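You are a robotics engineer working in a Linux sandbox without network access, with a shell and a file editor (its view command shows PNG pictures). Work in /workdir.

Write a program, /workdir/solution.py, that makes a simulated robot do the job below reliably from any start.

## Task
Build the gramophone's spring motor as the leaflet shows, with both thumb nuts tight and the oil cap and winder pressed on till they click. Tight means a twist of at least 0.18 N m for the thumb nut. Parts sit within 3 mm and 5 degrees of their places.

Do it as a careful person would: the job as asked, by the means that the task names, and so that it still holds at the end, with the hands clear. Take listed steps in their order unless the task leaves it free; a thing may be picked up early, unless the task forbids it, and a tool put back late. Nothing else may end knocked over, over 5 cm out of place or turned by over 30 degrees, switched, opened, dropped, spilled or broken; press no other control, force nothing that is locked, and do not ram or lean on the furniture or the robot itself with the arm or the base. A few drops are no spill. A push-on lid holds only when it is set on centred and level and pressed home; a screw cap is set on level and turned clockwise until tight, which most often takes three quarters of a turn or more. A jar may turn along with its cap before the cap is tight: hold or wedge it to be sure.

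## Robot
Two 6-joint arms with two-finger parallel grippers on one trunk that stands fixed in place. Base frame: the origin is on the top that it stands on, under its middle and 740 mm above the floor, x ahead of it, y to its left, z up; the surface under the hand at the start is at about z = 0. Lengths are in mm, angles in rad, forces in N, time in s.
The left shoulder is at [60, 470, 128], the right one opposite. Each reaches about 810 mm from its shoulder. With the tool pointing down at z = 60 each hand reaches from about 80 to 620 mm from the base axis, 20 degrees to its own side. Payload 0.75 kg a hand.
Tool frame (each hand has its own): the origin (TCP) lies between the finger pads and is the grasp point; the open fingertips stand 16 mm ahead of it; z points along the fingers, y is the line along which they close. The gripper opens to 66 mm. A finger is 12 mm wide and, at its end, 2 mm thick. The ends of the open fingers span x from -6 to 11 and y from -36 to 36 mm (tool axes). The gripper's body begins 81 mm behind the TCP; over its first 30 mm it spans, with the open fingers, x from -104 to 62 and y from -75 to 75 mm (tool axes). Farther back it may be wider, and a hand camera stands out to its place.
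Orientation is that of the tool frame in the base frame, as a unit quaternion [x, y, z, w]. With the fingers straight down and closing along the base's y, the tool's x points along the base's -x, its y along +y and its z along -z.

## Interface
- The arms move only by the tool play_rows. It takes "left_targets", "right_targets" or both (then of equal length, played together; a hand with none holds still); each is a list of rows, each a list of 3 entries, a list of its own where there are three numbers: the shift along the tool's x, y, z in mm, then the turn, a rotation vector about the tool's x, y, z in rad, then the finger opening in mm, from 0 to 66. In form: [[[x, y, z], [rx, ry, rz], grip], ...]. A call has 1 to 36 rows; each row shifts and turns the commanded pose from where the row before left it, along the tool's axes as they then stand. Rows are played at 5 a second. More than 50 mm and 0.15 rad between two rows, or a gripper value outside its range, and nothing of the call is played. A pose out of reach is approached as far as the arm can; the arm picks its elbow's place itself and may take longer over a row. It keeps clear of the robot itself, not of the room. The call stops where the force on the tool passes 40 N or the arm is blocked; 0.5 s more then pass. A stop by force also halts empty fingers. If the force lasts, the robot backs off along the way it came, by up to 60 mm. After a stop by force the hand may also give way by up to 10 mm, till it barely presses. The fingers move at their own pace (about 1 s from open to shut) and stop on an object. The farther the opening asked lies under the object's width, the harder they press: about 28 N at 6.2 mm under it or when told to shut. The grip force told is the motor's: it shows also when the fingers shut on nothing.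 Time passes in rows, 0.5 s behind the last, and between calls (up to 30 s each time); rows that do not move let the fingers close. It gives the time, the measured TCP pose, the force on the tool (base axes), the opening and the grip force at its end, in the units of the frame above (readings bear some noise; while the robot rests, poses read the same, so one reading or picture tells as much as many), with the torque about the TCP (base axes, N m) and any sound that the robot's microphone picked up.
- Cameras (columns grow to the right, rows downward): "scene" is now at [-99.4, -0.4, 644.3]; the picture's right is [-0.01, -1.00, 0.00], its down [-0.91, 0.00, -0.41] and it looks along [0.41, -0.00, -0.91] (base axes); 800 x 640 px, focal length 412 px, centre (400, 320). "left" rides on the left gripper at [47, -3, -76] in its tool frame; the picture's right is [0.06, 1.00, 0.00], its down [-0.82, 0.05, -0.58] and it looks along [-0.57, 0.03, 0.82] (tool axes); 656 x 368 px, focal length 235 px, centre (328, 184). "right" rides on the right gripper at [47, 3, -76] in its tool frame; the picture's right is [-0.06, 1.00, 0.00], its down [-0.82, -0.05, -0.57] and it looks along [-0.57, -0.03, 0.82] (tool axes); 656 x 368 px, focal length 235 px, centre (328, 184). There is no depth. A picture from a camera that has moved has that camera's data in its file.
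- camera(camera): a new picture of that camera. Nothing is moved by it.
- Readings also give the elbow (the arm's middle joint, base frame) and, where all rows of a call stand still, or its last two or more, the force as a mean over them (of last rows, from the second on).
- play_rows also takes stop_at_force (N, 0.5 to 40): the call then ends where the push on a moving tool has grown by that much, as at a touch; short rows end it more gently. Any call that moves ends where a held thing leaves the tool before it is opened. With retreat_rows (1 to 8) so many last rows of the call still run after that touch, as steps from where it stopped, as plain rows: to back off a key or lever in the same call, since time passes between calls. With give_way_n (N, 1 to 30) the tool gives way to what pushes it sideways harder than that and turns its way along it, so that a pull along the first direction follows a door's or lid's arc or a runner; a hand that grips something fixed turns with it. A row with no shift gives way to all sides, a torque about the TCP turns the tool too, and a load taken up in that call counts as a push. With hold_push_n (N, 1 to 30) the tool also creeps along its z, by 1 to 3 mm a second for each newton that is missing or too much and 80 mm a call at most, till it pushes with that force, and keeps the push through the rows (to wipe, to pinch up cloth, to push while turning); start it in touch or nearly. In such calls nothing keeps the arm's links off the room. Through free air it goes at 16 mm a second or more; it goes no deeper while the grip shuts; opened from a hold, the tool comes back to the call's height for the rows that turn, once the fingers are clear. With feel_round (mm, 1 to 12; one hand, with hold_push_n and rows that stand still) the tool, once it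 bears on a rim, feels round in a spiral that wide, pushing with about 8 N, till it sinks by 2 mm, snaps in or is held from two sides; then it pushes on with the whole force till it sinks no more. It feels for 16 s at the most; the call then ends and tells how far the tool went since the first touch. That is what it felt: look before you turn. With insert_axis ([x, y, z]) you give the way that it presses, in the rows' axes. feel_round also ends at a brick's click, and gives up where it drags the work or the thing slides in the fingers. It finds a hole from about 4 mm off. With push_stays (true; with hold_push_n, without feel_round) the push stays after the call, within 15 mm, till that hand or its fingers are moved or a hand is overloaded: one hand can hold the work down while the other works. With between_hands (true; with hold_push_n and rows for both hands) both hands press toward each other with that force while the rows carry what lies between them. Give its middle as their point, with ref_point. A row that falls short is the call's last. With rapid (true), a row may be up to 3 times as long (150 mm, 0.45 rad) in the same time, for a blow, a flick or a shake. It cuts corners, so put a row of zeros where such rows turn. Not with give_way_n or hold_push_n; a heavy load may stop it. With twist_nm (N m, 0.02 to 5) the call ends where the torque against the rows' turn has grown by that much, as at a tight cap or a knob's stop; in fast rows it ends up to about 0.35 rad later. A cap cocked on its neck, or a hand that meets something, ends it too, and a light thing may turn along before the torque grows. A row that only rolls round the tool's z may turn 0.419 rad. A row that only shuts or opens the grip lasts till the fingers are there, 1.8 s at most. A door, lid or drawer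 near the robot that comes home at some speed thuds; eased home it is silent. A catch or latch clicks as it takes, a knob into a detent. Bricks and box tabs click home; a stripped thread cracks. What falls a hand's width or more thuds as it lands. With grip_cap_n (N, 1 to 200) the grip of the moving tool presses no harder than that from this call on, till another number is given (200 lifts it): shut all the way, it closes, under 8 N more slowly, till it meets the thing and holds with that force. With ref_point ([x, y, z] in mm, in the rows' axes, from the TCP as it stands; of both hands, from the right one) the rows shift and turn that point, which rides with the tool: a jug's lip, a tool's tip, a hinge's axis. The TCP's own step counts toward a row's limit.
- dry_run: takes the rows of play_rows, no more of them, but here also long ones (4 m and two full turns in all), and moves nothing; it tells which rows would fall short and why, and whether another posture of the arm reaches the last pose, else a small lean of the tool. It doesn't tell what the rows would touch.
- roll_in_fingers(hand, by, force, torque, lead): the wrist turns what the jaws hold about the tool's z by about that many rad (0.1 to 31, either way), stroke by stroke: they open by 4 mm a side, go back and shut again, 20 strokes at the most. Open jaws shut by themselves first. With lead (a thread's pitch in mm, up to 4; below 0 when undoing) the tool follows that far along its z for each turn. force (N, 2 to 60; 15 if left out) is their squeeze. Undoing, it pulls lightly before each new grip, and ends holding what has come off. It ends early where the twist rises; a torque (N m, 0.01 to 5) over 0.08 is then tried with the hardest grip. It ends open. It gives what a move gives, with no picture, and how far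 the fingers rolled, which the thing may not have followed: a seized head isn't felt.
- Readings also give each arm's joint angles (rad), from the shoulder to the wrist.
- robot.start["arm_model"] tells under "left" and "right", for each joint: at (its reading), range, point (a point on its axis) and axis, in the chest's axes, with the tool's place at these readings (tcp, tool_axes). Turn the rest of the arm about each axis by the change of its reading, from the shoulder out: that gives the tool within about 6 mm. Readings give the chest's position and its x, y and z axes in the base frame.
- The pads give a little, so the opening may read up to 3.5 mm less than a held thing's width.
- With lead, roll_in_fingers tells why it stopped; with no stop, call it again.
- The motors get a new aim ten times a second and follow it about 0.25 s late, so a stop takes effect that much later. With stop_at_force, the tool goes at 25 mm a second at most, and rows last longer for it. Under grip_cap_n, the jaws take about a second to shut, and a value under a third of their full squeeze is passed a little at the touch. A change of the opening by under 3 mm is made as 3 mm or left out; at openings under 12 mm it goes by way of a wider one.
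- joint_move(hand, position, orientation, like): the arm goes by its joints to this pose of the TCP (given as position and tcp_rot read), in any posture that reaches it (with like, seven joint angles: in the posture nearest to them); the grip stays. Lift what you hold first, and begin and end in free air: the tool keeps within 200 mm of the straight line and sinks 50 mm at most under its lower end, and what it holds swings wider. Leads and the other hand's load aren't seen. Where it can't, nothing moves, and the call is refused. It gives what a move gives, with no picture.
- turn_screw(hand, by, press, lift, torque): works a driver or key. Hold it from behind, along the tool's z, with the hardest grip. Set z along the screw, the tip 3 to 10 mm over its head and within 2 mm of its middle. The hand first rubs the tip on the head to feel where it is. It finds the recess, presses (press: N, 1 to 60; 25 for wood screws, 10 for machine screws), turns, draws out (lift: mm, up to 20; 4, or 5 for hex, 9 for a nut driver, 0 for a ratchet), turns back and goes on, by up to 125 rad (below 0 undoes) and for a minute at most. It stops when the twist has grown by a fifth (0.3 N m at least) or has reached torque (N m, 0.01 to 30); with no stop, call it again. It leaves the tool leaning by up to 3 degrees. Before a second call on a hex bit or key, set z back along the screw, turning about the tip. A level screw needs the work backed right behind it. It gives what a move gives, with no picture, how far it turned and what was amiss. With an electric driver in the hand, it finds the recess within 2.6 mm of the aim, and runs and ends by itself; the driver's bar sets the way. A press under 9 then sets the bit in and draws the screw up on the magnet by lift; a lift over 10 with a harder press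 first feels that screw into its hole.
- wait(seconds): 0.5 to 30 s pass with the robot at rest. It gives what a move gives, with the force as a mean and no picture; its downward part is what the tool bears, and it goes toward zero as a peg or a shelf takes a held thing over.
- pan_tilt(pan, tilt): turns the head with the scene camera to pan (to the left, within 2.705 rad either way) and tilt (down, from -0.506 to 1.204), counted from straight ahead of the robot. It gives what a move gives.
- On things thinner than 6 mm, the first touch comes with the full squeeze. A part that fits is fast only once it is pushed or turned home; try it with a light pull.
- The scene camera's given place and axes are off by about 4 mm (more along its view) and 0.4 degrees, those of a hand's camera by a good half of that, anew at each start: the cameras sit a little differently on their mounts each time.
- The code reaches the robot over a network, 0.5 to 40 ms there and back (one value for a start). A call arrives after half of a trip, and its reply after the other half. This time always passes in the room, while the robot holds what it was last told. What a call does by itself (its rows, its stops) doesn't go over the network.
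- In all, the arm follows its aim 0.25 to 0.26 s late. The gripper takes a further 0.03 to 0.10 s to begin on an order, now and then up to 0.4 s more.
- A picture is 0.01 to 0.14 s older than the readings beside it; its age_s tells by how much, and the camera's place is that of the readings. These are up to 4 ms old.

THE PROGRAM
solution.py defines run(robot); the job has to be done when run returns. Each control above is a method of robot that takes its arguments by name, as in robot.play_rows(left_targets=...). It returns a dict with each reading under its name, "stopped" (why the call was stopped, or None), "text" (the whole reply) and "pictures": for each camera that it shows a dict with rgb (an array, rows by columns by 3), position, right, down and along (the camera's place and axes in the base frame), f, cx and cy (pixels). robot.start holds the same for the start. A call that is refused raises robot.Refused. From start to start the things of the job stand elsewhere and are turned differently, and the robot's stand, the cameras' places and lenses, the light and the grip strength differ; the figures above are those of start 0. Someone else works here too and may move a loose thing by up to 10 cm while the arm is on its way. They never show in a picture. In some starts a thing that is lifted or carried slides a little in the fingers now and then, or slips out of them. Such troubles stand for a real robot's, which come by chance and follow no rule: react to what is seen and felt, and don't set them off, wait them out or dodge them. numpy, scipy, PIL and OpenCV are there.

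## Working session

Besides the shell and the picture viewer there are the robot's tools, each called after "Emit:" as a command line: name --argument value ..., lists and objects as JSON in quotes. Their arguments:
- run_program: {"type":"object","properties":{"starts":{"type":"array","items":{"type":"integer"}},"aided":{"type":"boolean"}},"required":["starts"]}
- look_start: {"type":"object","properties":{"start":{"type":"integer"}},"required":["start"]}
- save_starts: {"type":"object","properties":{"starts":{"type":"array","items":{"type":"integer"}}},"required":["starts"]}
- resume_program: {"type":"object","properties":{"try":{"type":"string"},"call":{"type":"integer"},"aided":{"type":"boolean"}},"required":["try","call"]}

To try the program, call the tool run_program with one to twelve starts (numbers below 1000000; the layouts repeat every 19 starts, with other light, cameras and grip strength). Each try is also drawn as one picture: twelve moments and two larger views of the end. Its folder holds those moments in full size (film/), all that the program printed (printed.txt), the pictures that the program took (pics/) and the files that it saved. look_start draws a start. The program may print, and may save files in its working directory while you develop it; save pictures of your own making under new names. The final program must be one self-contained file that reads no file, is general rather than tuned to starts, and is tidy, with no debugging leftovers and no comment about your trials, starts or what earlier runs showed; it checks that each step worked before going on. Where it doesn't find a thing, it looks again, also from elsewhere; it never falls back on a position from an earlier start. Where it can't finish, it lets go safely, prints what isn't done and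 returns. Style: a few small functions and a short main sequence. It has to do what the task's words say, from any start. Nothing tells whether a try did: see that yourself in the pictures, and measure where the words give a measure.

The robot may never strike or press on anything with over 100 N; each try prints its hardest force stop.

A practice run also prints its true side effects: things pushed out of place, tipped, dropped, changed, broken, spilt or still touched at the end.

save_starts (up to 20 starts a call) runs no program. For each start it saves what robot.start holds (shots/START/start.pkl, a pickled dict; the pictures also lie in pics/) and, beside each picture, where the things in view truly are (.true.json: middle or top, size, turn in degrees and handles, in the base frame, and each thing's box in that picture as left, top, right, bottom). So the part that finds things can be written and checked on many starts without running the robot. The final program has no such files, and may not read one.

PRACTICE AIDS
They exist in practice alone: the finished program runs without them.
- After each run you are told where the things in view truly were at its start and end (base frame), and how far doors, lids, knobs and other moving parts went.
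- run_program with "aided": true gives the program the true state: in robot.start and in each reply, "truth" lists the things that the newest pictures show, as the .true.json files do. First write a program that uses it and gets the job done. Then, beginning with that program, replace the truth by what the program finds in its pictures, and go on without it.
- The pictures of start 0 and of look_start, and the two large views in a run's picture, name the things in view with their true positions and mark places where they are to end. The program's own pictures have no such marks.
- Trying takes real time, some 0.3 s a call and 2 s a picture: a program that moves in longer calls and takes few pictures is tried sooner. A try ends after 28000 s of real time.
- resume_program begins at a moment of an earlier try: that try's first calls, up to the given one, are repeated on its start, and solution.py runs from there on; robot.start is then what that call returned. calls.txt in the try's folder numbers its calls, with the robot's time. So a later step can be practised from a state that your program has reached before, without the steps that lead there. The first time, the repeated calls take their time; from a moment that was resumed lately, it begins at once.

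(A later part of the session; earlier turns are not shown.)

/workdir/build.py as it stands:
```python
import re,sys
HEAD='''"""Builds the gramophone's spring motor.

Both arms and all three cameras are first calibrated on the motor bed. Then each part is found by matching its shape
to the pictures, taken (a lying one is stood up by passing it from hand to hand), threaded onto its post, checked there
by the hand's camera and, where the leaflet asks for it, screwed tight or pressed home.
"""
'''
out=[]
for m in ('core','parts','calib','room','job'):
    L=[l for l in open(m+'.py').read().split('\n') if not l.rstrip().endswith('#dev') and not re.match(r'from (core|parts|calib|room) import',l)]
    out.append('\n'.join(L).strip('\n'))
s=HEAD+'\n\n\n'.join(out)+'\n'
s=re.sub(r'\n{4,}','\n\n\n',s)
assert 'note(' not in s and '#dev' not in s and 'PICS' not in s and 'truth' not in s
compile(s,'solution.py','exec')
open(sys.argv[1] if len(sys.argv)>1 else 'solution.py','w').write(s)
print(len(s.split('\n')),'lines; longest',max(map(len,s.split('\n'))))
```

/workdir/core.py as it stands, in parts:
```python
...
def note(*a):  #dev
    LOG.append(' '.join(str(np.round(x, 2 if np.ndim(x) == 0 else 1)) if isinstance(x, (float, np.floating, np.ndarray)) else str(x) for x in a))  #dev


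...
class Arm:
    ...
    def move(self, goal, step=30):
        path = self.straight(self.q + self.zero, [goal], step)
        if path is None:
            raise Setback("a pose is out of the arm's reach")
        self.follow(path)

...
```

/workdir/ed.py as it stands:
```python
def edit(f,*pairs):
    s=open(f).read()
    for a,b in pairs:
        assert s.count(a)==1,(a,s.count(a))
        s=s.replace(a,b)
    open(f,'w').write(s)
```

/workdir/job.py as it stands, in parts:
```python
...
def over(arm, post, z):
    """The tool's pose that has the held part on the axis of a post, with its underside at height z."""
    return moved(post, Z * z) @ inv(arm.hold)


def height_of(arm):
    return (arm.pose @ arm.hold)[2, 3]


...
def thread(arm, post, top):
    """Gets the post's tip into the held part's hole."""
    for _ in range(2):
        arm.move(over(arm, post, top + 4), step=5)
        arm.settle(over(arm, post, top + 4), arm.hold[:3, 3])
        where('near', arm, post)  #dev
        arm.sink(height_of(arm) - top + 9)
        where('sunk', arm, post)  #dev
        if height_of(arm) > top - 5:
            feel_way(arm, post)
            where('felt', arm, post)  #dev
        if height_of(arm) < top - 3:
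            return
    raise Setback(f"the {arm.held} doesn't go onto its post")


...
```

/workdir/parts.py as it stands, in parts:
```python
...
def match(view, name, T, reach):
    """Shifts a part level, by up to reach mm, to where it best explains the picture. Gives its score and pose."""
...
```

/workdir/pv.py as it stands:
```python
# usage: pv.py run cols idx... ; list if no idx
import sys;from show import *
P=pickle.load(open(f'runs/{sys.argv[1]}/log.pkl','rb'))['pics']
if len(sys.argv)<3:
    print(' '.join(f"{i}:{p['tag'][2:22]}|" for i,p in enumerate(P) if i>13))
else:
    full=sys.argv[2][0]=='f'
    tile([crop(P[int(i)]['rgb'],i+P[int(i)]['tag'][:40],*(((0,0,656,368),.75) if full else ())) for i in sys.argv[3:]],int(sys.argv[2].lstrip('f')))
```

```bash
cd /workdir && python3 - <<'E'
import glob,re
for f in sorted(glob.glob('runs/03[15]_*/log.txt')):
    cur=None;out=[]
    for l in open(f):
        if l.startswith('====='): cur=l.split()[1:-1]
        if cur and cur[0]=='rubber':
            m=re.match(r'(sunk|felt) \[(.*?)\] F \[(.*?)\]',l)
            if m:
                v=[float(x) for x in m[2].split()];F=[float(x) for x in m[3].split()]
                out.append(f"{m[1][0]}({v[0]:.0f},{v[1]:.0f},{v[2]:.1f}|{F[2]:.0f})")
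            if l.startswith('mounted'): out.append('M'+l.split()[3]+';')
    print(f.split('/')[1][4:].replace('start',''),' '.join(out))
E
grep -n "push 4" runs/035_start2/log.txt | head -3 | cut -c1-250; python3 pv.py 035_start2 3 86 87 88
```

```text
102 s(-1,0,80.6|3) M0.74; s(-1,0,81.5|2) M0.79;
106 s(-0,1,81.0|1) M0.75; s(-0,-1,81.2|2) M0.77;
107 s(-0,1,82.5|4) M0.79; s(-0,-1,87.8|12) f(0,1,67.9|-0) M0.8;
112 s(-0,1,81.3|2) M0.76; s(-0,0,82.9|3) M0.8;
113 s(0,1,80.8|4) M0.79; s(0,-1,80.6|3) M0.81;
114 s(-0,1,81.0|1) M0.78; s(-0,-0,82.7|2) M0.83;
115 s(-0,1,80.5|0) M0.77; s(0,-0,82.3|3) M0.8;
116 s(-0,1,84.0|3) M0.76; s(-0,0,80.1|1) M0.76;
117 s(-0,1,82.5|1) M0.75; s(-0,0,79.4|-0) M0.77;
118 s(-0,-0,81.7|2) M0.77; s(-0,-1,81.7|1) M0.81;
115 s(-1,1,80.5|2) M0.73; s(-0,-1,80.6|4) M0.8;
119 s(-1,2,87.6|12) f(-0,-0,67.7|-1) M0.79; s(0,-1,86.1|12) f(-2,-3,85.7|-0) M0.13; s(-0,-1,80.1|3) M0.81;
120 s(-1,2,81.1|3) M0.76; s(-0,-1,82.5|2) M0.8;
121 s(-0,1,80.6|1) M0.78; s(-1,-1,80.5|1) M0.82;
122 s(-0,-0,81.2|2) M0.78; s(-0,-1,80.9|2) M0.83;
123 s(0,1,78.4|2) M0.76; s(-1,0,88.6|14) f(-0,-1,75.8|-2) M0.8;
124 s(0,1,84.6|3) M0.82; s(-0,-1,81.9|2) M0.79;
2 s(-0,1,82.3|3) M0.75; s(-0,1,86.0|8) f(-3,6,85.7|5) M0.24;
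46 s(-0,0,81.7|1) M0.79; s(-0,-0,81.5|2) M0.78;
72 s(0,1,81.6|3) M0.74; s(0,-0,81.1|1) M0.81;
294:   push 4 [199.8   7.5 104.7] [ 3.4 -9.9  5.9] 
```

View /workdir/w/m.png

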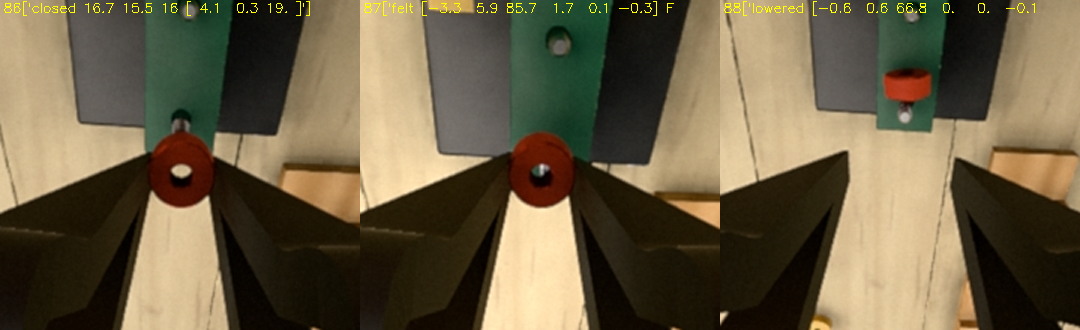

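```bash
cd /workdir && python3 - <<'E'
import glob,re,collections
tops=[90,85,68,95,79,90]
S=collections.defaultdict(list);Fe=collections.defaultdict(list)
for f in sorted(glob.glob('runs/02[35]_*/log.txt')+glob.glob('runs/03[15]_*/log.txt')):
    cur=None;last=None
    for l in open(f):
        if l.startswith('====='): w=l.split();cur=' '.join(w[1:-2]);top=tops[int(w[-2])]
        m=re.match(r'(sunk|felt) \[(.*?)\] F \[(.*?)\]',l)
        if m:
            v=[float(x) for x in m[2].split()];F=[float(x) for x in m[3].split()]
            if m[1]=='sunk': last=v[2]-top;S[cur].append(last)
            else: Fe[cur].append([f"{last:.1f}>{v[2]-top:.1f}"+(f"@{(v[0]**2+v[1]**2)**.5:.0f}" if (v[0]**2+v[1]**2)>9 else '')]);pend=Fe[cur][-1]
        if l.startswith('mounted') and Fe[cur] and len(Fe[cur][-1])==1 and float(re.search(r' (-?\d\.\d+) \[',l)[1])<0.3: Fe[cur][-1].append('!')
        if l.startswith('mounted') and Fe[cur] and len(Fe[cur][-1])==1: Fe[cur][-1].append('')
import numpy as np
for k in S: print(k,len(S[k]),np.percentile(S[k],[0,25,50,75,100]).round(1),' '.join(''.join(x) for x in Fe[k]))
E
```

```text
fibre wheel 44 [-14.4 -10.8  -9.7  -8.4   0. ] 0.0>-56.0 -0.9>-78.1 -1.8>-50.2 -0.9>-61.3 -0.2>-77.3 -0.7>-33.0 0.0>-54.1 -0.6>-65.3 -1.2>-76.9
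spring barrel 44 [-12.3 -10.5  -9.6  -8.6   0.3] -0.9>-69.7 -0.6>-67.9 0.0>-50.6 -1.0>-7.6@4 -0.9>-67.9 0.3>-47.6
ratchet 44 [-12.4  -9.4  -8.3  -7.7   0.5] -0.6>-42.8 0.2>-41.9 -1.5>-43.6 -0.2>-42.6 -0.4>-42.4 0.5>-41.9
brass wheel 44 [-11.7 -10.2  -8.9  -5.7   3.1] -1.9>-13.7@5 1.3>-48.1 1.1>-8.9 -2.4>-51.5 -0.9>-12.1@4 -2.3>-51.5 -2.6>-51.7 3.1>-14.6@6! -2.4>-51.8 0.2>-49.6
governor 43 [-18.3 -12.  -10.3  -8.4   1.7] 0.4>-9.2@4 -1.4>-29.8 -0.8>-61.3@4 -0.7>-61.2 1.7>-58.4
pillar 84 [-12.1  -9.7  -9.2  -7.9   0.3] -0.2>-12.9 -0.5>-71.6 -0.9>-36.0 -0.9>-56.2 -0.2>-12.9 -2.0>-15.4 -1.2>-24.5 0.1>-30.4 -1.0>-54.3 -2.8>-15.7@3 0.3>-71.3 -1.1>-14.3 -0.8>-41.5 -1.6>-15.3 -2.1>-15.0 -0.8>-14.3 -4.4>-32.5
motor bridge 42 [-13.1 -11.2 -10.2  -9.2  -7.6] 
rubber cushion 83 [-11.8  -9.2  -8.5  -7.5   0.2] 0.2>-12.4@18 -0.6>-12.6 -2.6>-14.9 -2.2>-22.1 -2.4>-22.3 -3.9>-4.3@4! -1.4>-14.2 -4.0>-4.3@7!
thumb nut 78 [-8.2 -6.2 -5.6 -4.7  0.4] 0.4>-4.8 -1.4>-6.7 -1.2>-6.4 -1.9>-7.4 -4.8>-5.5 -4.0>-4.9@5 -4.3>-4.9 -0.9>-6.3 -0.3>-5.6 -1.0>-6.7 -1.4>-6.7 -3.9>-5.0 -4.7>-5.4 -4.9>-5.6 -2.3>-7.6 -1.8>-7.0 -4.8>-9.5 -3.4>-8.7 -0.6>-6.1 -4.1>-5.0 -4.7>-5.3 -4.7>-5.3 0.1>-5.5 -1.9>-6.9
winder 39 [-11.8  -9.9  -8.9  -8.2   3.6] 2.3>-12.2 -3.5>-18.0 3.6>-10.7 1.6>-12.8 2.4>-12.0
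turntable hub 39 [-12.7 -10.3  -9.1  -8.5   0. ] 0.0>-26.7 0.0>-25.7
oil cap 39 [-10.1  -8.8  -8.2  -7.5  -2.7] -2.7>-10.4 -4.0>-10.7
```

```bash
cd /workdir && python3 - <<'E'
from ed import edit
edit('job.py',
('''    for _ in range(2):
        arm.move(over(arm, post, top + 4), step=5)
''','''    depth = 3 if arm.held == "thumb nut" else 6
    for _ in range(2):
        arm.move(over(arm, post, top + 4), step=5)
'''),
('''        if height_of(arm) > top - 5:
            feel_way''','''        if height_of(arm) > top - max(depth, 5):
            feel_way'''),
('''        if height_of(arm) < top - 3:
''','''        if height_of(arm) < top - depth:
'''))
E
grep "=====" runs/035_start46/log.txt | awk '{printf "%s:%s ", $2,$NF}'; echo; grep -v "^   #\|^sight\|^   push\|^table\|^lowered\|^near\|^   free" runs/035_start46/log.txt | awk '/===== pillar 0/,/===== motor/' | cut -c1-210 | head -90
```

```text
fibre:119 spring:148 ratchet:189 brass:260 governor:330 pillar:368 pillar:737 motor:1234 rubber:1265 rubber:1335 thumb:1375 thumb:1508 winder:1590 turntable:1659 oil:1698 
===== pillar 0 368
survey 71 [] [('pillar', array([ -79., -405.])), ('pillar', array([167.,   8.]))]
reach pillar right [330.4 -57.9  -0. ] yaw 60.0 lean 0.0 room 4
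inspect pillar [-1.1 -0.9  0.   0.   0.   0. ] ['pillar-0:0.61', 'rubber -0:0.45', 'turntab-0:0.38', 'thumb n-0:0.31']
closed 17.2 25.7 16.6 [ 2.6  0.6 43.9]
set aside pillar [315.   0.   0.]
   down [315.1  -0.   -0.7] [-1.  -1.4 12.4]
survey 69 [] []
reach pillar left [314.4  -0.7  -0. ] yaw -60.0 lean 0.0 room 4
inspect pillar [ 0.3 -0.7  0.   0.   0.   0. ] ['pillar-0:0.60', 'rubber -0:0.48', 'turntab-0:0.35', 'pillar~9:0.27']
closed 16.6 26.2 16.6 [ 2.7  0.8 43.9]
SETBACK stopped in row 3 (left hand): the held thing left the tool; the commanded pose is now the measured one
survey 78 [('pillar', [279.0, -25.0, 8.0], 90, 136)] []
reach pillar right [167.    8.8  27. ] yaw -178.37 lean 0.0 room 3
inspect pillar [  3.3  58.2   0.    0.    0.  177.5] ['winder~32:0.33', 'winder18:0.28', 'winder0:0.27', 'thumb n-0:0.27']
SETBACK the pillar isn't where it was seen
survey 82 [] []
reach pillar right [ 374.9 -312.2   -0. ] yaw 30.0 lean 0.0 room 4
inspect pillar [-3.3  0.6  0.   0.   0.   0. ] ['pillar-0:0.54', 'rubber -0:0.41', 'turntab-0:0.39', 'thumb n-0:0.30']
closed 16.9 26.5 16.6 [ 3.2 -0.5 44. ]
set aside pillar [105.  15.   0.]
   down [104.9  13.7  -1.5] [-0.5 -4.3  9.8]
survey 80 [] []
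reach pillar left [104.5  12.6  -0. ] yaw -90.0 lean 0.0 room 3
inspect pillar [0.8 0.6 0.  0.  0.  0. ] ['pillar-0:0.66', 'rubber -0:0.56', 'pillar~9:0.38', 'oil cap0:0.29']
closed 16.1 26.2 16.6 [ 3.6  0.4 43.1]
HEARD thud
SETBACK stopped in row 3 (left hand): the held thing left the tool; the commanded pose is now the measured one
survey 85 [] []
NO ROOM pillar [61.5 10.7  9. ] 0.34
peer [61.5 10.7  0. ] [('rubber cushion', array([67., 69., -0.]), np.float64(0.94)), ('rubber cushion', array([67., 69.,  0.]), np.float64(0.94)), ('rubber cushion', array([67., 69.,  0.]), np.float64(0.94)), (
survey 85 [('pillar', [71.0, 14.0, 8.0], 90, 211)] []
reach pillar right [277.8 -40.    9. ] yaw 48.94 lean 0.0 room 1
inspect pillar [ 1.2 -1.2  0.  -0.  -0.   4.3] ['pillar~9:0.43', 'pillar~27:0.27', 'pillar-0:0.24', 'winder0:0.18']
NO ROOM pillar [277.8 -40.    9. ] 0.35
reach thumb nut right [ 333.4 -120.4   -0. ] yaw 45.0 lean 0.0 room 4
inspect thumb nut [-1.   0.2  0.   0.   0.   0. ] ['thumb n-0:0.88', 'rubber -0:0.31', 'winder0:0.31', 'winder~14:0.30']
closed 25.0 26.3 25 [ 1.  -0.3 20.7]
set aside thumb nut [120.   0.   0.]
   down [119.8  -0.3  -0.5] [-0.6 -2.2 16. ]
survey 82 [('pillar', [67.0, 15.0, 8.0], 90, 79)] []
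reach pillar left [279.1 -41.2   9. ] yaw -126.76 lean 17.19 room 2
inspect pillar [ 25.   32.7   0.    0.    0.  176.4] ['pillar~9:0.55', 'pillar0:0.28', 'oil cap0:0.24', 'rubber -0:0.19']
reach pillar left [304.1  -8.5   9. ] yaw -129.43 lean 8.59 room 2
inspect pillar [ 0.1  0.6  0.  -0.  -0.   0. ] ['pillar~9:0.50', 'pillar~27:0.31', 'pillar-0:0.27', 'oil cap0:0.26']
closed 16.1 26.3 16.6 [11.6 -0.3 12.5]
reach pillar right [ 229.9 -108.9  215.5] yaw 66.44 lean 0.0 room 4
giver [-0.1  0.3 -0.1]
closed 17.0 26.4 16.6 [ 3.1  0.9 44.8]
giver [-0.1  0.4  0.2] ([-12.0, 1.0, -3.0], 1)
set aside pillar [315.   0.   0.]
   down [315.1   2.    2.5] [ 0.2  1.9 13.7]
survey 78 [('pillar', [67.0, 15.0, 8.0], 90, 204)] []
reach pillar left [315.3   2.4  -0. ] yaw -60.0 lean 0.0 room 4
inspect pillar [ 0.2 -1.   0.   0.   0.   0. ] ['pillar-0:0.59', 'rubber -0:0.43', 'turntab-0:0.33', 'pillar~9:0.26']
closed 16.1 25.9 16.6 [ 3.4 -0.1 43.2]
in hand 0.63 [-1.7  0.1 -0.  -0.   0.   0. ] ([-10.0, -2.0, 0.0], 0)
bed 0.97 [-0.2 -0.6  0.2] -0.25
sunk [-0.7  0.9 81.5  1.4  0.4 -0. ] F [-0.7 -0.9  1.2] 16.1
on axis pillar 0.68 [-0.9  0.1] ([-10.0, -1.0, 0.0], 1)
mounted pillar 0.55 [-0.2  0.6] [([200.0, 90.0, 39.0], 0)]
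===== pillar 5 737
survey 76 [('pillar', [67.0, 15.0, 8.0], 90, 152)] []
NO ROOM pillar [ -78.5 -405.4    9. ] 0.35
peer [ -78.5 -405.4    0. ] [('rubber cushion', array([ 117., -193.,    0.]), np.float64(0.91))] [[200.0, 90.0, 39.0], [67.0, 15.0, 8.0]]
survey 77 [('pillar', [67.0, 15.0, 8.0], 90, 152)] []
peer [ 223.8 -105.3    0. ] [('rubber cushion', array([ 118., -197.,   -0.]), np.float64(0.94)), ('rubber cushion', array([ 118., -197.,   -0.]), np.float64(0.93)), ('thumb nut', array([ 183., -159.,   -0.]), n
peer [300.  70.   0.] [('rubber cushion', array([66., 68., -0.]), np.float64(0.82)), ('thumb nut', array([118.,  -3.,  -0.]), np.float64(0.48)), ('thumb nut', array([118.,  -3.,  -0.]), np.float64(0.48)), ('thu
peer [300. -70.   0.] [('rubber cushion', array([66., 68., -0.]), np.float64(0.89)), ('thumb nut', array([119.,  -2.,  -0.]), np.float64(0.88)), ('thumb nut', array([119.,  -2.,  -0.]), np.float64(0.88)), ('win
peer [110.  70.   0.] [('rubber cushion', array([ 119., -197.,   -0.]), np.float64(0.8)), ('rubber cushion', array([ 119., -197.,    0.]), np.float64(0.8)), ('rubber cushion', array([ 119., -197.,   -0.]), np.f
peer [110. -70.   0.] [('rubber cushion', array([ 118., -197.,   -0.]), np.float64(0.91)), ('rubber cushion', array([ 118., -197.,    0.]), np.float64(0.91)), ('thumb nut', array([ 183., -158.,   -0.]), np.floa
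peer [300. 270.   0.] [('rubber cushion', array([65., 66., -0.]), np.float64(0.67)), ('rubber cushion', array([65., 66., -0.]), np.float64(0.66)), ('rubber cushion', array([68., 69., -0.]), np.float64(0.43))] [
peer [ 300. -270.    0.] [('rubber cushion', array([ 117., -197.,   -0.]), np.float64(0.89)), ('rubber cushion', array([ 117., -197.,    0.]), np.float64(0.88)), ('winder', array([109., -57.,  14.]), np.float64
peer [110. 270.   0.] [('turntable hub', array([138., 345.,  -0.]), np.float64(0.49)), ('turntable hub', array([138., 345.,  -0.]), np.float64(0.49))] [[200.0, 90.0, 39.0], [67.0, 15.0, 8.0]]
peer [ 110. -270.    0.] [('rubber cushion', array([ 118., -195.,   -0.]), np.float64(0.86)), ('winder', array([110., -55.,  14.]), np.float64(0.83)), ('winder', array([109., -55.,  14.]), np.float64(0.83)), ('
peer [500. 330.   0.] [] [[200.0, 90.0, 39.0], [67.0, 15.0, 8.0]]
peer [ 500. -330.    0.] [] [[200.0, 90.0, 39.0], [67.0, 15.0, 8.0]]
survey 74 [('pillar', [67.0, 15.0, 8.0], 90, 152)] []
reach winder right [109.9 -55.3  14.1] yaw -0.42 lean 0.81 room 4
inspect winder [ 0.7 -3.  -0.  -0.  -0.  -1.4] ['winder~14:0.88', 'winder0:0.36', 'thumb n-0:0.30', 'rubber -0:0.29']
closed 18.2 26.0 18 [-4.5 -0.5  9.6]
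set aside winder [323.8  16.3  14.1]
   down [324.7  16.   13.7] [ 0.  -0.5  9.2]
survey 80 [('pillar', [67.0, 15.0, 8.0], 90, 152)] []
peer [138.  345.2  -0. ] [('turntable hub', array([138., 345.,  -0.]), np.float64(0.47))] [[200.0, 90.0, 39.0], [67.0, 15.0, 8.0]]
peer [300.  70.   0.] [('rubber cushion', array([66., 68., -0.]), np.float64(0.84)), ('rubber cushion', array([66., 68., -0.]), np.float64(0.84)), ('winder', array([325.,  13.,  14.]), np.float64(0.49)), ('thum
peer [300. -70.   0.] [('winder', array([324.,  15.,  14.]), np.float64(0.92)), ('winder', array([324.,  15.,  14.]), np.float64(0.92)), ('rubber cushion', array([66., 68., -0.]), np.float64(0.9)), ('rubber cus
peer [110.  70.   0.] [('rubber cushion', array([ 119., -196.,   -0.]), np.float64(0.82)), ('thumb nut', array([120.,  -2.,  -0.]), np.float64(0.8)), ('thumb nut', array([120.,  -2.,  -0.]), np.float64(0.8)), (
peer [110. -70.   0.] [('rubber cushion', array([ 118., -197.,   -0.]), np.float64(0.93)), ('rubber cushion', array([ 118., -197.,   -0.]), np.float64(0.92)), ('rubber cushion', array([ 118., -197.,   -0.]), np
peer [300. 270.   0.] [('rubber cushion', array([65., 67., -0.]), np.float64(0.6)), ('rubber cushion', array([65., 67., -0.]), np.float64(0.6)), ('rubber cushion', array([67., 70.,  0.]), np.float64(0.42))] [[2
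```

```bash
cd /workdir && python3 build.py && python3 -m pyflakes solution.py 2>/dev/null | head; wc -l solution.py; grep -c "#dev\|note(" solution.py; cp solution.py final_v2.py
```

```text
1824 lines; longest 132
1823 solution.py
0
```

Emit:
run_program --starts '[125,126,127,128,129,130,131,132,133,134,135,136]'

```text
start 125: the program ran to its end; ended at 1160 s after 1030 calls; force stops 0; side effects: none; picture: runs/036_start125/film.png
truly, at the start (base frame, mm): fibre wheel middle [40.0, 166.0, 19.0], turned 3.0 degrees; spring barrel middle [119.0, 320.0, 13.0], turned 143.0 degrees; brass wheel middle [225.0, 283.0, 20.0], turned 123.0 degrees; ratchet middle [176.0, 173.0, 8.0], turned -135.0 degrees; governor middle [342.0, 298.0, 20.0], turned -20.0 degrees; motor bridge middle [278.0, -251.0, 27.0], turned -70.0 degrees; pillar middle [414.0, -314.0, 21.0], turned 15.0 degrees; rubber cushion middle [290.0, -56.0, 5.0], turned 52.0 degrees; pillar middle [78.0, -209.0, 21.0], turned 6.0 degrees; rubber cushion middle [78.0, -346.0, 5.0], turned 73.0 degrees; turntable hub middle [110.0, 184.0, 9.0], turned -144.0 degrees; thumb nut middle [174.0, -281.0, 7.0], turned 110.0 degrees; thumb nut middle [-5.0, -167.0, 7.0], turned -175.0 degrees; oil cap middle [105.0, 74.0, 9.0], turned 159.0 degrees; winder middle [170.0, -377.0, 9.0], turned 125.0 degrees; bridge rest middle [278.0, -251.0, 11.0], turned -70.0 degrees
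truly, at the end (base frame, mm): fibre wheel middle [200.0, -23.0, 37.0], turned 10.0 degrees; spring barrel middle [200.0, 45.0, 31.0], turned 129.0 degrees; brass wheel middle [200.0, 9.0, 38.0], turned 78.0 degrees; governor middle [203.0, -53.0, 38.0], turned -82.0 degrees; motor bridge middle [200.0, -1.0, 64.0], turned -90.0 degrees; pillar middle [200.0, -90.0, 39.0], turned 66.0 degrees; pillar middle [200.0, 90.0, 39.0], turned -55.0 degrees; rubber cushion middle [200.0, -90.0, 73.0], turned -23.0 degrees; turntable hub middle [200.0, -23.0, 77.0], turned -165.0 degrees; thumb nut middle [200.0, -90.0, 84.0], turned 115.0 degrees; thumb nut middle [200.0, 90.0, 84.0], turned 85.0 degrees; oil cap middle [200.0, -53.0, 78.0], turned -143.0 degrees; winder middle [200.0, 45.0, 89.0], turned 90.0 degrees; wheel board middle [280.0, 245.0, 13.0], turned -90.0 degrees; bridge rest middle [278.0, -251.0, 11.0], turned -70.0 degrees; mug middle [570.0, -530.0, 48.0], turned -78.0 degrees
The spring motor is built.

start 126: the program ran to its end; ended at 1378 s after 990 calls; force stops 0; side effects: none; picture: runs/036_start126/film.png
truly, at the start (base frame, mm): fibre wheel middle [484.0, 301.0, 19.0], turned 157.0 degrees; spring barrel middle [93.0, 254.0, 13.0], turned -56.0 degrees; brass wheel middle [9.0, 250.0, 20.0], turned -20.0 degrees; ratchet middle [155.0, 329.0, 8.0], turned -138.0 degrees; governor middle [198.0, 428.0, 20.0], turned 38.0 degrees; motor bridge middle [287.0, -231.0, 27.0], turned -92.0 degrees; pillar middle [153.0, -301.0, 21.0], turned 100.0 degrees; rubber cushion middle [422.0, -291.0, 5.0], turned 156.0 degrees; pillar middle [81.0, -5.0, 21.0], turned -23.0 degrees; rubber cushion middle [390.0, 48.0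, 5.0], turned 51.0 degrees; turntable hub middle [127.0, -161.0, 9.0], turned -4.0 degrees; thumb nut middle [313.0, 155.0, 7.0], turned 7.0 degrees; thumb nut middle [296.0, -63.0, 7.0], turned 76.0 degrees; oil cap middle [182.0, -140.0, 9.0], turned -54.0 degrees; winder middle [54.0, -247.0, 9.0], turned 123.0 degrees; leaflet middle [534.0, -1.0, 133.0], turned -95.0 degrees
truly, at the end (base frame, mm): fibre wheel middle [200.0, 27.0, 37.0], turned 49.0 degrees; spring barrel middle [200.0, 95.0, 31.0], turned -72.0 degrees; brass wheel middle [200.0, 59.0, 38.0], turned -6.0 degrees; governor middle [202.0, 0.0, 38.0], turned -32.0 degrees; motor bridge middle [200.0, 51.0, 64.0], turned -90.0 degrees; pillar middle [200.0, -40.0, 39.0], turned 129.0 degrees; rubber cushion middle [200.0, -40.0, 73.0], turned -67.0 degrees; pillar middle [200.0, 140.0, 39.0], turned -33.0 degrees; turntable hub middle [200.0, 27.0, 77.0], turned 12.0 degrees; thumb nut middle [200.0, 140.0, 84.0], turned -63.0 degrees; thumb nut middle [200.0, -40.0, 84.0], turned 112.0 degrees; oil cap middle [200.0, -3.0, 78.0], turned -37.0 degrees; winder middle [200.0, 95.0, 89.0], turned 90.0 degrees; wheel board middle [280.0, 295.0, 13.0], turned -90.0 degrees; bridge rest middle [287.0, -231.0, 11.0], turned -92.0 degrees; mug middle [570.0, -480.0, 48.0], turned -78.0 degrees
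The spring motor is built.

start 127: the program ran to its end; ended at 1325 s after 1130 calls; force stops 0; side effects: none; picture: runs/036_start127/film.png
truly, at the start (base frame, mm): fibre wheel middle [200.0, 299.0, 19.0], turned 86.0 degrees; spring barrel middle [321.0, -26.0, 13.0], turned -143.0 degrees; brass wheel middle [290.0, -170.0, 15.0], turned -134.0 degrees; ratchet middle [66.0, 64.0, 8.0], turned -62.0 degrees; governor middle [201.0, 155.0, 32.0], turned 12.0 degrees; motor bridge middle [281.0, -365.0, 27.0], turned -79.0 degrees; pillar middle [42.0, -221.0, 21.0], turned 98.0 degrees; rubber cushion middle [301.0, -97.0, 5.0], turned -108.0 degrees; pillar middle [376.0, -286.0, 21.0], turned 108.0 degrees; rubber cushion middle [84.0, -284.0, 5.0], turned 42.0 degrees; turntable hub middle [111.0, -205.0, 9.0], turned -77.0 degrees; thumb nut middle [177.0, -252.0, 7.0], turned -41.0 degrees; thumb nut middle [323.0, -179.0, 7.0], turned -177.0 degrees; oil cap middle [96.0, -42.0, 9.0], turned 175.0 degrees; winder middle [44.0, -86.0, 9.0], turned 96.0 degrees; wheel board middle [199.0, 109.0, 13.0], turned -96.0 degrees
truly, at the end (base frame, mm): fibre wheel middle [200.0, -123.0, 37.0], turned 120.0 degrees; spring barrel middle [200.0, -55.0, 31.0], turned -106.0 degrees; brass wheel middle [200.0, -91.0, 38.0], turned 164.0 degrees; ratchet middle [200.0, -55.0, 51.0], turned -6.0 degrees; governor middle [198.0, -150.0, 38.0], turned 34.0 degrees; motor bridge middle [200.0, -99.0, 64.0], turned -90.0 degrees; pillar middle [200.0, -10.0, 39.0], turned 100.0 degrees; pillar middle [200.0, -190.0, 39.0], turned 158.0 degrees; turntable hub middle [200.0, -123.0, 77.0], turned -2.0 degrees; thumb nut middle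 [200.0, -190.0, 84.0], turned -36.0 degrees; thumb nut middle [200.0, -10.0, 84.0], turned -159.0 degrees; oil cap middle [200.0, -153.0, 78.0], turned -97.0 degrees; winder middle [200.0, -55.0, 89.0], turned 90.0 degrees; bridge rest middle [281.0, -365.0, 11.0], turned -79.0 degrees; mug middle [570.0, -630.0, 48.0], turned -78.0 degrees; wheel board middle [199.0, 109.0, 13.0], turned -96.0 degrees
The spring motor is built.

start 128: the program ran to its end; ended at 1276 s after 953 calls; force stops 0; side effects: none; picture: runs/036_start128/film.png
truly, at the start (base frame, mm): fibre wheel middle [9.0, 198.0, 19.0], turned -161.0 degrees; spring barrel middle [61.0, 276.0, 13.0], turned -99.0 degrees; brass wheel middle [115.0, 198.0, 20.0], turned -53.0 degrees; ratchet middle [75.0, 130.0, 8.0], turned -21.0 degrees; governor middle [334.0, 335.0, 20.0], turned 83.0 degrees; motor bridge middle [325.0, -280.0, 27.0], turned -93.0 degrees; pillar middle [245.0, -310.0, 21.0], turned 168.0 degrees; rubber cushion middle [362.0, 12.0, 5.0], turned 89.0 degrees; pillar middle [130.0, -334.0, 21.0], turned 19.0 degrees; rubber cushion middle [64.0, -161.0, 5.0], turned 112.0 degrees; turntable hub middle [142.0, -287.0, 9.0], turned 118.0 degrees; thumb nut middle [196.0, -397.0, 7.0], turned 21.0 degrees; thumb nut middle [245.0, -152.0, 7.0], turned -61.0 degrees; oil cap middle [125.0, -192.0, 9.0], turned -135.0 degrees; winder middle [334.0, -51.0, 9.0], turned -48.0 degrees; motor bed middle [200.0, 0.0, 48.0], turned -90.0 degrees
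truly, at the end (base frame, mm): fibre wheel middle [200.0, -23.0, 37.0], turned -127.0 degrees; spring barrel middle [200.0, 45.0, 31.0], turned -104.0 degrees; brass wheel middle [200.0, 9.0, 38.0], turned -68.0 degrees; governor middle [199.0, -51.0, 38.0], turned 24.0 degrees; motor bridge middle [200.0, -1.0, 64.0], turned -90.0 degrees; pillar middle [200.0, 90.0, 39.0], turned 146.0 degrees; pillar middle [200.0, -90.0, 39.0], turned 50.0 degrees; rubber cushion middle [200.0, -90.0, 73.0], turned 112.0 degrees; turntable hub middle [200.0, -23.0, 77.0], turned 143.0 degrees; thumb nut middle [200.0, -90.0, 84.0], turned 59.0 degrees; thumb nut middle [200.0, 90.0, 84.0], turned -41.0 degrees; oil cap middle [200.0, -53.0, 78.0], turned -119.0 degrees; winder middle [200.0, 45.0, 89.0], turned 91.0 degrees; bridge rest middle [325.0, -280.0, 11.0], turned -93.0 degrees; wheel board middle [280.0, 245.0, 13.0], turned -90.0 degrees; mug middle [570.0, -530.0, 48.0], turned -78.0 degrees
The spring motor is built.

start 129: the program ran to its end; ended at 1182 s after 1018 calls; force stops 0; side effects: none; picture: runs/036_start129/film.png
truly, at the start (base frame, mm): fibre wheel middle [82.0, 141.0, 19.0], turned -162.0 degrees; spring barrel middle [193.0, 183.0, 13.0], turned -133.0 degrees; brass wheel middle [304.0, 329.0, 32.0], turned -154.0 degrees; ratchet middle [287.0, 152.0, 8.0], turned -123.0 degrees; governor middle [66.0, 277.0, 20.0], turned 55.0 degrees; motor bridge middle [295.0, -276.0, 27.0], turned -90.0 degrees; pillar middle [109.0, -343.0, 21.0], turned 92.0 degrees; rubber cushion middle [360.0, -245.0, 5.0], turned 114.0 degrees; pillar middle [20.0, -102.0, 21.0], turned -94.0 degrees; rubber cushion middle [284.0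, -127.0, 5.0], turned -23.0 degrees; turntable hub middle [373.0, -46.0, 9.0], turned -51.0 degrees; thumb nut middle [103.0, -97.0, 7.0], turned -60.0 degrees; thumb nut middle [325.0, 12.0, 7.0], turned 76.0 degrees; oil cap middle [19.0, -198.0, 9.0], turned -49.0 degrees; winder middle [326.0, 81.0, 9.0], turned 161.0 degrees; leaflet middle [513.0, 43.0, 133.0], turned -90.0 degrees
truly, at the end (base frame, mm): fibre wheel middle [200.0, -23.0, 37.0], turned -162.0 degrees; spring barrel middle [200.0, 46.0, 31.0], turned -164.0 degrees; brass wheel middle [200.0, 9.0, 38.0], turned 145.0 degrees; governor middle [197.0, -52.0, 38.0], turned 69.0 degrees; motor bridge middle [200.0, 1.0, 64.0], turned -90.0 degrees; pillar middle [200.0, -90.0, 39.0], turned 113.0 degrees; pillar middle [200.0, 91.0, 39.0], turned -113.0 degrees; turntable hub middle [200.0, -23.0, 77.0], turned -109.0 degrees; thumb nut middle [200.0, -90.0, 84.0], turned -24.0 degrees; thumb nut middle [200.0, 90.0, 84.0], turned 25.0 degrees; oil cap middle [200.0, -53.0, 78.0], turned -65.0 degrees; winder middle [200.0, 45.0, 89.0], turned 90.0 degrees; bridge rest middle [295.0, -276.0, 11.0], turned -90.0 degrees; wheel board middle [322.0, 264.0, 13.0], turned -88.0 degrees; mug middle [570.0, -530.0, 48.0], turned -78.0 degrees
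The spring motor is built.

start 130: the program ran to its end; ended at 1258 s after 1130 calls; force stops 0; side effects: none; picture: runs/036_start130/film.png
truly, at the start (base frame, mm): fibre wheel middle [135.0, 237.0, 19.0], turned -161.0 degrees; spring barrel middle [182.0, 360.0, 13.0], turned -177.0 degrees; brass wheel middle [91.0, 133.0, 20.0], turned -153.0 degrees; ratchet middle [197.0, 186.0, 8.0], turned 119.0 degrees; governor middle [9.0, 205.0, 20.0], turned -172.0 degrees; motor bridge middle [254.0, -300.0, 27.0], turned -98.0 degrees; pillar middle [88.0, -275.0, 21.0], turned 33.0 degrees; rubber cushion middle [336.0, -47.0, 5.0], turned 87.0 degrees; pillar middle [2.0, -106.0, 21.0], turned 1.0 degrees; rubber cushion middle [337.0, -6.0, 5.0], turned -92.0 degrees; turntable hub middle [121.0, -199.0, 9.0], turned -85.0 degrees; thumb nut middle [156.0, -321.0, 7.0], turned 19.0 degrees; thumb nut middle [43.0, -195.0, 7.0], turned -83.0 degrees; oil cap middle [319.0, 73.0, 9.0], turned 82.0 degrees; winder middle [354.0, -266.0, 9.0], turned 74.0 degrees; leaflet middle [494.0, 49.0, 133.0], turned -93.0 degrees
truly, at the end (base frame, mm): fibre wheel middle [200.0, -23.0, 37.0], turned -175.0 degrees; spring barrel middle [200.0, 45.0, 31.0], turned 136.0 degrees; brass wheel middle [200.0, 9.0, 38.0], turned -153.0 degrees; governor middle [201.0, -56.0, 38.0], turned -157.0 degrees; motor bridge middle [200.0, 0.0, 64.0], turned -90.0 degrees; pillar middle [200.0, -90.0, 39.0], turned 49.0 degrees; rubber cushion middle [200.0, -90.0, 73.0], turned 84.0 degrees; pillar middle [200.0, 90.0, 39.0], turned 68.0 degrees; turntable hub middle [200.0, -23.0, 77.0], turned -72.0 degrees; thumb nut middle [200.0, -90.0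, 84.0], turned 22.0 degrees; thumb nut middle [200.0, 90.0, 84.0], turned -160.0 degrees; oil cap middle [200.0, -53.0, 78.0], turned 54.0 degrees; winder middle [200.0, 45.0, 89.0], turned 90.0 degrees; bridge rest middle [254.0, -300.0, 11.0], turned -98.0 degrees; wheel board middle [280.0, 245.0, 13.0], turned -90.0 degrees; mug middle [570.0, -530.0, 48.0], turned -78.0 degrees
The spring motor is built.

start 131: the program ran to its end; ended at 1114 s after 926 calls; force stops 0; side effects: none; picture: runs/036_start131/film.png
truly, at the start (base frame, mm): fibre wheel middle [111.0, 309.0, 19.0], turned -115.0 degrees; spring barrel middle [33.0, 219.0, 13.0], turned -122.0 degrees; brass wheel middle [314.0, 298.0, 20.0], turned 116.0 degrees; ratchet middle [93.0, 112.0, 8.0], turned 127.0 degrees; governor middle [364.0, 141.0, 20.0], turned -172.0 degrees; motor bridge middle [285.0, -265.0, 27.0], turned -90.0 degrees; pillar middle [53.0, -110.0, 21.0], turned 36.0 degrees; rubber cushion middle [148.0, -254.0, 5.0], turned -90.0 degrees; pillar middle [112.0, -206.0, 21.0], turned -12.0 degrees; rubber cushion middle [88.0, -248.0, 5.0], turned 59.0 degrees; turntable hub middle [291.0, 95.0, 9.0], turned -112.0 degrees; thumb nut middle [358.0, -42.0, 7.0], turned -8.0 degrees; thumb nut middle [9.0, -237.0, 7.0], turned 131.0 degrees; oil cap middle [308.0, 47.0, 9.0], turned 49.0 degrees; winder middle [95.0, -2.0, 9.0], turned -11.0 degrees; leaflet middle [507.0, -17.0, 133.0], turned -89.0 degrees
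truly, at the end (base frame, mm): fibre wheel middle [200.0, -23.0, 37.0], turned -130.0 degrees; spring barrel middle [200.0, 45.0, 31.0], turned -122.0 degrees; brass wheel middle [200.0, 9.0, 38.0], turned 55.0 degrees; governor middle [200.0, -56.0, 38.0], turned -179.0 degrees; motor bridge middle [200.0, 0.0, 64.0], turned -90.0 degrees; pillar middle [200.0, 90.0, 39.0], turned 22.0 degrees; rubber cushion middle [200.0, -90.0, 73.0], turned -69.0 degrees; pillar middle [200.0, -90.0, 39.0], turned 3.0 degrees; turntable hub middle [200.0, -23.0, 77.0], turned -171.0 degrees; thumb nut middle [200.0, 90.0, 84.0], turned -95.0 degrees; thumb nut middle [200.0, -90.0, 84.0], turned 95.0 degrees; oil cap middle [200.0, -53.0, 78.0], turned 19.0 degrees; winder middle [200.0, 45.0, 89.0], turned 90.0 degrees; bridge rest middle [285.0, -265.0, 11.0], turned -90.0 degrees; wheel board middle [219.0, 239.0, 13.0], turned -115.0 degrees; mug middle [570.0, -530.0, 48.0], turned -78.0 degrees
The spring motor is built.

start 132: the program ran to its end; ended at 1269 s after 1054 calls; force stops 0; side effects: none; picture: runs/036_start132/film.png
truly, at the start (base frame, mm): fibre wheel middle [260.0, 401.0, 19.0], turned 73.0 degrees; spring barrel middle [164.0, 239.0, 13.0], turned -33.0 degrees; brass wheel middle [352.0, 100.0, 20.0], turned -40.0 degrees; ratchet middle [101.0, 167.0, 8.0], turned 103.0 degrees; governor middle [304.0, 268.0, 32.0], turned -148.0 degrees; motor bridge middle [305.0, -275.0, 27.0], turned -85.0 degrees; pillar middle [378.0, 6.0, 21.0], turned 81.0 degrees; rubber cushion middle [313.0, 35.0, 5.0], turned -32.0 degrees; pillar middle [318.0, -67.0, 21.0], turned -55.0 degrees; rubber cushion middle [175.0, -250.0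, 5.0], turned 49.0 degrees; turntable hub middle [25.0, -122.0, 9.0], turned -45.0 degrees; thumb nut middle [76.0, -303.0, 7.0], turned 180.0 degrees; thumb nut middle [55.0, -255.0, 7.0], turned -165.0 degrees; oil cap middle [128.0, -298.0, 9.0], turned -170.0 degrees; winder middle [169.0, -176.0, 9.0], turned -32.0 degrees; leaflet middle [514.0, -70.0, 133.0], turned -88.0 degrees
truly, at the end (base frame, mm): fibre wheel middle [200.0, -23.0, 37.0], turned -2.0 degrees; spring barrel middle [200.0, 45.0, 31.0], turned -63.0 degrees; brass wheel middle [200.0, 9.0, 38.0], turned -85.0 degrees; governor middle [199.0, -56.0, 38.0], turned 156.0 degrees; motor bridge middle [199.0, -1.0, 64.0], turned -90.0 degrees; pillar middle [200.0, -90.0, 39.0], turned -113.0 degrees; pillar middle [200.0, 89.0, 39.0], turned -67.0 degrees; rubber cushion middle [200.0, -91.0, 73.0], turned 67.0 degrees; turntable hub middle [200.0, -23.0, 77.0], turned 75.0 degrees; thumb nut middle [200.0, -90.0, 84.0], turned -174.0 degrees; thumb nut middle [200.0, 90.0, 84.0], turned 114.0 degrees; oil cap middle [200.0, -53.0, 78.0], turned -155.0 degrees; winder middle [200.0, 45.0, 89.0], turned 90.0 degrees; bridge rest middle [305.0, -275.0, 11.0], turned -85.0 degrees; wheel board middle [274.0, 229.0, 13.0], turned -85.0 degrees; mug middle [570.0, -530.0, 48.0], turned -78.0 degrees
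The spring motor is built.

start 133: the program ran to its end; ended at 1232 s after 966 calls; force stops 0; side effects: none; picture: runs/036_start133/film.png
truly, at the start (base frame, mm): fibre wheel middle [18.0, 273.0, 19.0], turned 120.0 degrees; spring barrel middle [96.0, 95.0, 13.0], turned -15.0 degrees; brass wheel middle [282.0, 345.0, 20.0], turned -173.0 degrees; ratchet middle [161.0, 238.0, 8.0], turned -18.0 degrees; governor middle [363.0, 176.0, 20.0], turned 136.0 degrees; motor bridge middle [266.0, -258.0, 27.0], turned -87.0 degrees; pillar middle [89.0, -235.0, 21.0], turned -4.0 degrees; rubber cushion middle [197.0, -339.0, 5.0], turned -19.0 degrees; pillar middle [131.0, -220.0, 21.0], turned -170.0 degrees; rubber cushion middle [387.0, -223.0, 5.0], turned -20.0 degrees; turntable hub middle [312.0, 86.0, 9.0], turned -33.0 degrees; thumb nut middle [136.0, -349.0, 7.0], turned -10.0 degrees; thumb nut middle [391.0, -22.0, 7.0], turned 88.0 degrees; oil cap middle [131.0, -309.0, 9.0], turned -166.0 degrees; winder middle [138.0, -161.0, 9.0], turned -103.0 degrees; bridge rest middle [266.0, -258.0, 11.0], turned -87.0 degrees
truly, at the end (base frame, mm): fibre wheel middle [200.0, -23.0, 37.0], turned 134.0 degrees; spring barrel middle [200.0, 45.0, 31.0], turned -46.0 degrees; brass wheel middle [200.0, 9.0, 38.0], turned 127.0 degrees; governor middle [197.0, -52.0, 38.0], turned 84.0 degrees; motor bridge middle [200.0, 0.0, 64.0], turned -90.0 degrees; pillar middle [200.0, -90.0, 39.0], turned -4.0 degrees; rubber cushion middle [200.0, -90.0, 73.0], turned 66.0 degrees; pillar middle [200.0, 90.0, 39.0], turned 158.0 degrees; turntable hub middle [200.0, -23.0, 77.0], turned -63.0 degrees; thumb nut middle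 [200.0, -90.0, 84.0], turned -33.0 degrees; thumb nut middle [200.0, 90.0, 84.0], turned -26.0 degrees; oil cap middle [200.0, -53.0, 78.0], turned -136.0 degrees; winder middle [200.0, 45.0, 89.0], turned 92.0 degrees; bridge rest middle [266.0, -257.0, 11.0], turned -87.0 degrees; wheel board middle [280.0, 245.0, 13.0], turned -90.0 degrees; mug middle [570.0, -530.0, 48.0], turned -78.0 degrees
The spring motor is built.

start 134: the program ran to its end; ended at 1106 s after 875 calls; force stops 0; side effects: none; picture: runs/036_start134/film.png
truly, at the start (base frame, mm): fibre wheel middle [207.0, 266.0, 19.0], turned 59.0 degrees; spring barrel middle [100.0, 314.0, 13.0], turned -39.0 degrees; brass wheel middle [39.0, 133.0, 20.0], turned -128.0 degrees; ratchet middle [109.0, 132.0, 8.0], turned -93.0 degrees; governor middle [290.0, 275.0, 20.0], turned -69.0 degrees; motor bridge middle [286.0, -266.0, 27.0], turned -90.0 degrees; pillar middle [127.0, -191.0, 21.0], turned -102.0 degrees; rubber cushion middle [187.0, -285.0, 5.0], turned 7.0 degrees; pillar middle [111.0, 43.0, 21.0], turned -89.0 degrees; rubber cushion middle [349.0, -171.0, 5.0], turned 4.0 degrees; turntable hub middle [204.0, 147.0, 9.0], turned 96.0 degrees; thumb nut middle [130.0, -279.0, 7.0], turned -105.0 degrees; thumb nut middle [305.0, -114.0, 7.0], turned -9.0 degrees; oil cap middle [74.0, -272.0, 9.0], turned -8.0 degrees; winder middle [213.0, -183.0, 9.0], turned 73.0 degrees; wheel board middle [333.0, 244.0, 13.0], turned -89.0 degrees
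truly, at the end (base frame, mm): fibre wheel middle [200.0, -23.0, 37.0], turned 29.0 degrees; spring barrel middle [200.0, 45.0, 31.0], turned -53.0 degrees; brass wheel middle [200.0, 9.0, 38.0], turned -128.0 degrees; ratchet middle [200.0, 45.0, 51.0], turned -137.0 degrees; governor middle [202.0, -55.0, 38.0], turned -123.0 degrees; motor bridge middle [200.0, 0.0, 64.0], turned -90.0 degrees; pillar middle [200.0, -90.0, 39.0], turned -81.0 degrees; rubber cushion middle [200.0, -90.0, 73.0], turned 23.0 degrees; pillar middle [200.0, 90.0, 39.0], turned -112.0 degrees; rubber cushion middle [200.0, 90.0, 73.0], turned -157.0 degrees; turntable hub middle [200.0, -23.0, 77.0], turned 137.0 degrees; thumb nut middle [200.0, -90.0, 84.0], turned -82.0 degrees; thumb nut middle [200.0, 90.0, 84.0], turned -59.0 degrees; oil cap middle [200.0, -53.0, 78.0], turned -8.0 degrees; winder middle [200.0, 45.0, 89.0], turned 90.0 degrees; bridge rest middle [286.0, -266.0, 11.0], turned -90.0 degrees
The spring motor is built.

start 135: the program ran to its end; ended at 1237 s after 1091 calls; force stops 0; side effects: none; picture: runs/036_start135/film.png
truly, at the start (base frame, mm): fibre wheel middle [84.0, 312.0, 19.0], turned 46.0 degrees; spring barrel middle [197.0, 275.0, 13.0], turned -99.0 degrees; brass wheel middle [277.0, 318.0, 32.0], turned -138.0 degrees; ratchet middle [455.0, 390.0, 8.0], turned 3.0 degrees; governor middle [354.0, 220.0, 20.0], turned -93.0 degrees; motor bridge middle [298.0, -146.0, 27.0], turned -89.0 degrees; pillar middle [-4.0, -249.0, 21.0], turned 155.0 degrees; rubber cushion middle [176.0, -301.0, 5.0], turned -150.0 degrees; pillar middle [109.0, -151.0, 21.0], turned -140.0 degrees; rubber cushion middle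 [380.0, -154.0, 5.0], turned 127.0 degrees; turntable hub middle [326.0, 86.0, 9.0], turned 43.0 degrees; thumb nut middle [68.0, -196.0, 7.0], turned -67.0 degrees; thumb nut middle [131.0, -237.0, 7.0], turned -16.0 degrees; oil cap middle [108.0, 100.0, 9.0], turned 64.0 degrees; winder middle [36.0, 159.0, 9.0], turned -53.0 degrees; bridge rest middle [298.0, -146.0, 11.0], turned -89.0 degrees
truly, at the end (base frame, mm): fibre wheel middle [200.0, 77.0, 37.0], turned 31.0 degrees; spring barrel middle [200.0, 145.0, 31.0], turned -174.0 degrees; brass wheel middle [200.0, 109.0, 38.0], turned 163.0 degrees; governor middle [202.0, 48.0, 38.0], turned -67.0 degrees; motor bridge middle [199.0, 101.0, 64.0], turned -90.0 degrees; pillar middle [200.0, 10.0, 39.0], turned 173.0 degrees; rubber cushion middle [200.0, 10.0, 73.0], turned 92.0 degrees; pillar middle [200.0, 191.0, 39.0], turned 177.0 degrees; turntable hub middle [200.0, 77.0, 77.0], turned 13.0 degrees; thumb nut middle [200.0, 190.0, 84.0], turned -150.0 degrees; thumb nut middle [200.0, 10.0, 84.0], turned -23.0 degrees; oil cap middle [200.0, 47.0, 78.0], turned -12.0 degrees; winder middle [200.0, 145.0, 89.0], turned 90.0 degrees; wheel board middle [280.0, 345.0, 13.0], turned -90.0 degrees; mug middle [570.0, -430.0, 48.0], turned -78.0 degrees; bridge rest middle [298.0, -146.0, 11.0], turned -89.0 degrees
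The spring motor is built.

start 136: the program ran to its end; ended at 1114 s after 914 calls; force stops 0; side effects: none; picture: runs/036_start136/film.png
truly, at the start (base frame, mm): fibre wheel middle [58.0, 160.0, 19.0], turned -75.0 degrees; spring barrel middle [194.0, 241.0, 13.0], turned -173.0 degrees; brass wheel middle [351.0, 278.0, 20.0], turned 28.0 degrees; ratchet middle [84.0, 89.0, 8.0], turned -50.0 degrees; governor middle [313.0, 138.0, 9.0], turned 162.0 degrees; motor bridge middle [336.0, -248.0, 27.0], turned -92.0 degrees; pillar middle [91.0, 28.0, 21.0], turned 110.0 degrees; rubber cushion middle [232.0, -237.0, 5.0], turned 50.0 degrees; pillar middle [48.0, -255.0, 21.0], turned -111.0 degrees; rubber cushion middle [161.0, -354.0, 5.0], turned 92.0 degrees; turntable hub middle [147.0, 350.0, 9.0], turned 74.0 degrees; thumb nut middle [315.0, -1.0, 7.0], turned 102.0 degrees; thumb nut middle [187.0, -303.0, 7.0], turned -76.0 degrees; oil cap middle [293.0, 56.0, 9.0], turned 125.0 degrees; winder middle [168.0, -182.0, 9.0], turned 171.0 degrees; wheel board middle [280.0, 245.0, 13.0], turned -90.0 degrees
truly, at the end (base frame, mm): fibre wheel middle [200.0, -23.0, 37.0], turned -75.0 degrees; spring barrel middle [200.0, 45.0, 31.0], turned 141.0 degrees; brass wheel middle [200.0, 9.0, 38.0], turned -33.0 degrees; governor middle [202.0, -52.0, 38.0], turned -67.0 degrees; motor bridge middle [200.0, 0.0, 64.0], turned -90.0 degrees; pillar middle [200.0, 90.0, 39.0], turned 54.0 degrees; pillar middle [200.0, -90.0, 39.0], turned -112.0 degrees; rubber cushion middle [200.0, -90.0, 73.0], turned 138.0 degrees; turntable hub middle [200.0, -23.0, 77.0], turned 45.0 degrees; thumb nut middle [200.0, 90.0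, 84.0], turned 10.0 degrees; thumb nut middle [200.0, -90.0, 84.0], turned -50.0 degrees; oil cap middle [200.0, -53.0, 78.0], turned 66.0 degrees; winder middle [200.0, 45.0, 89.0], turned 90.0 degrees; wheel board middle [280.0, 245.0, 13.0], turned -90.0 degrees; bridge rest middle [336.0, -248.0, 11.0], turned -92.0 degrees; mug middle [570.0, -530.0, 48.0], turned -78.0 degrees
The spring motor is built.
```

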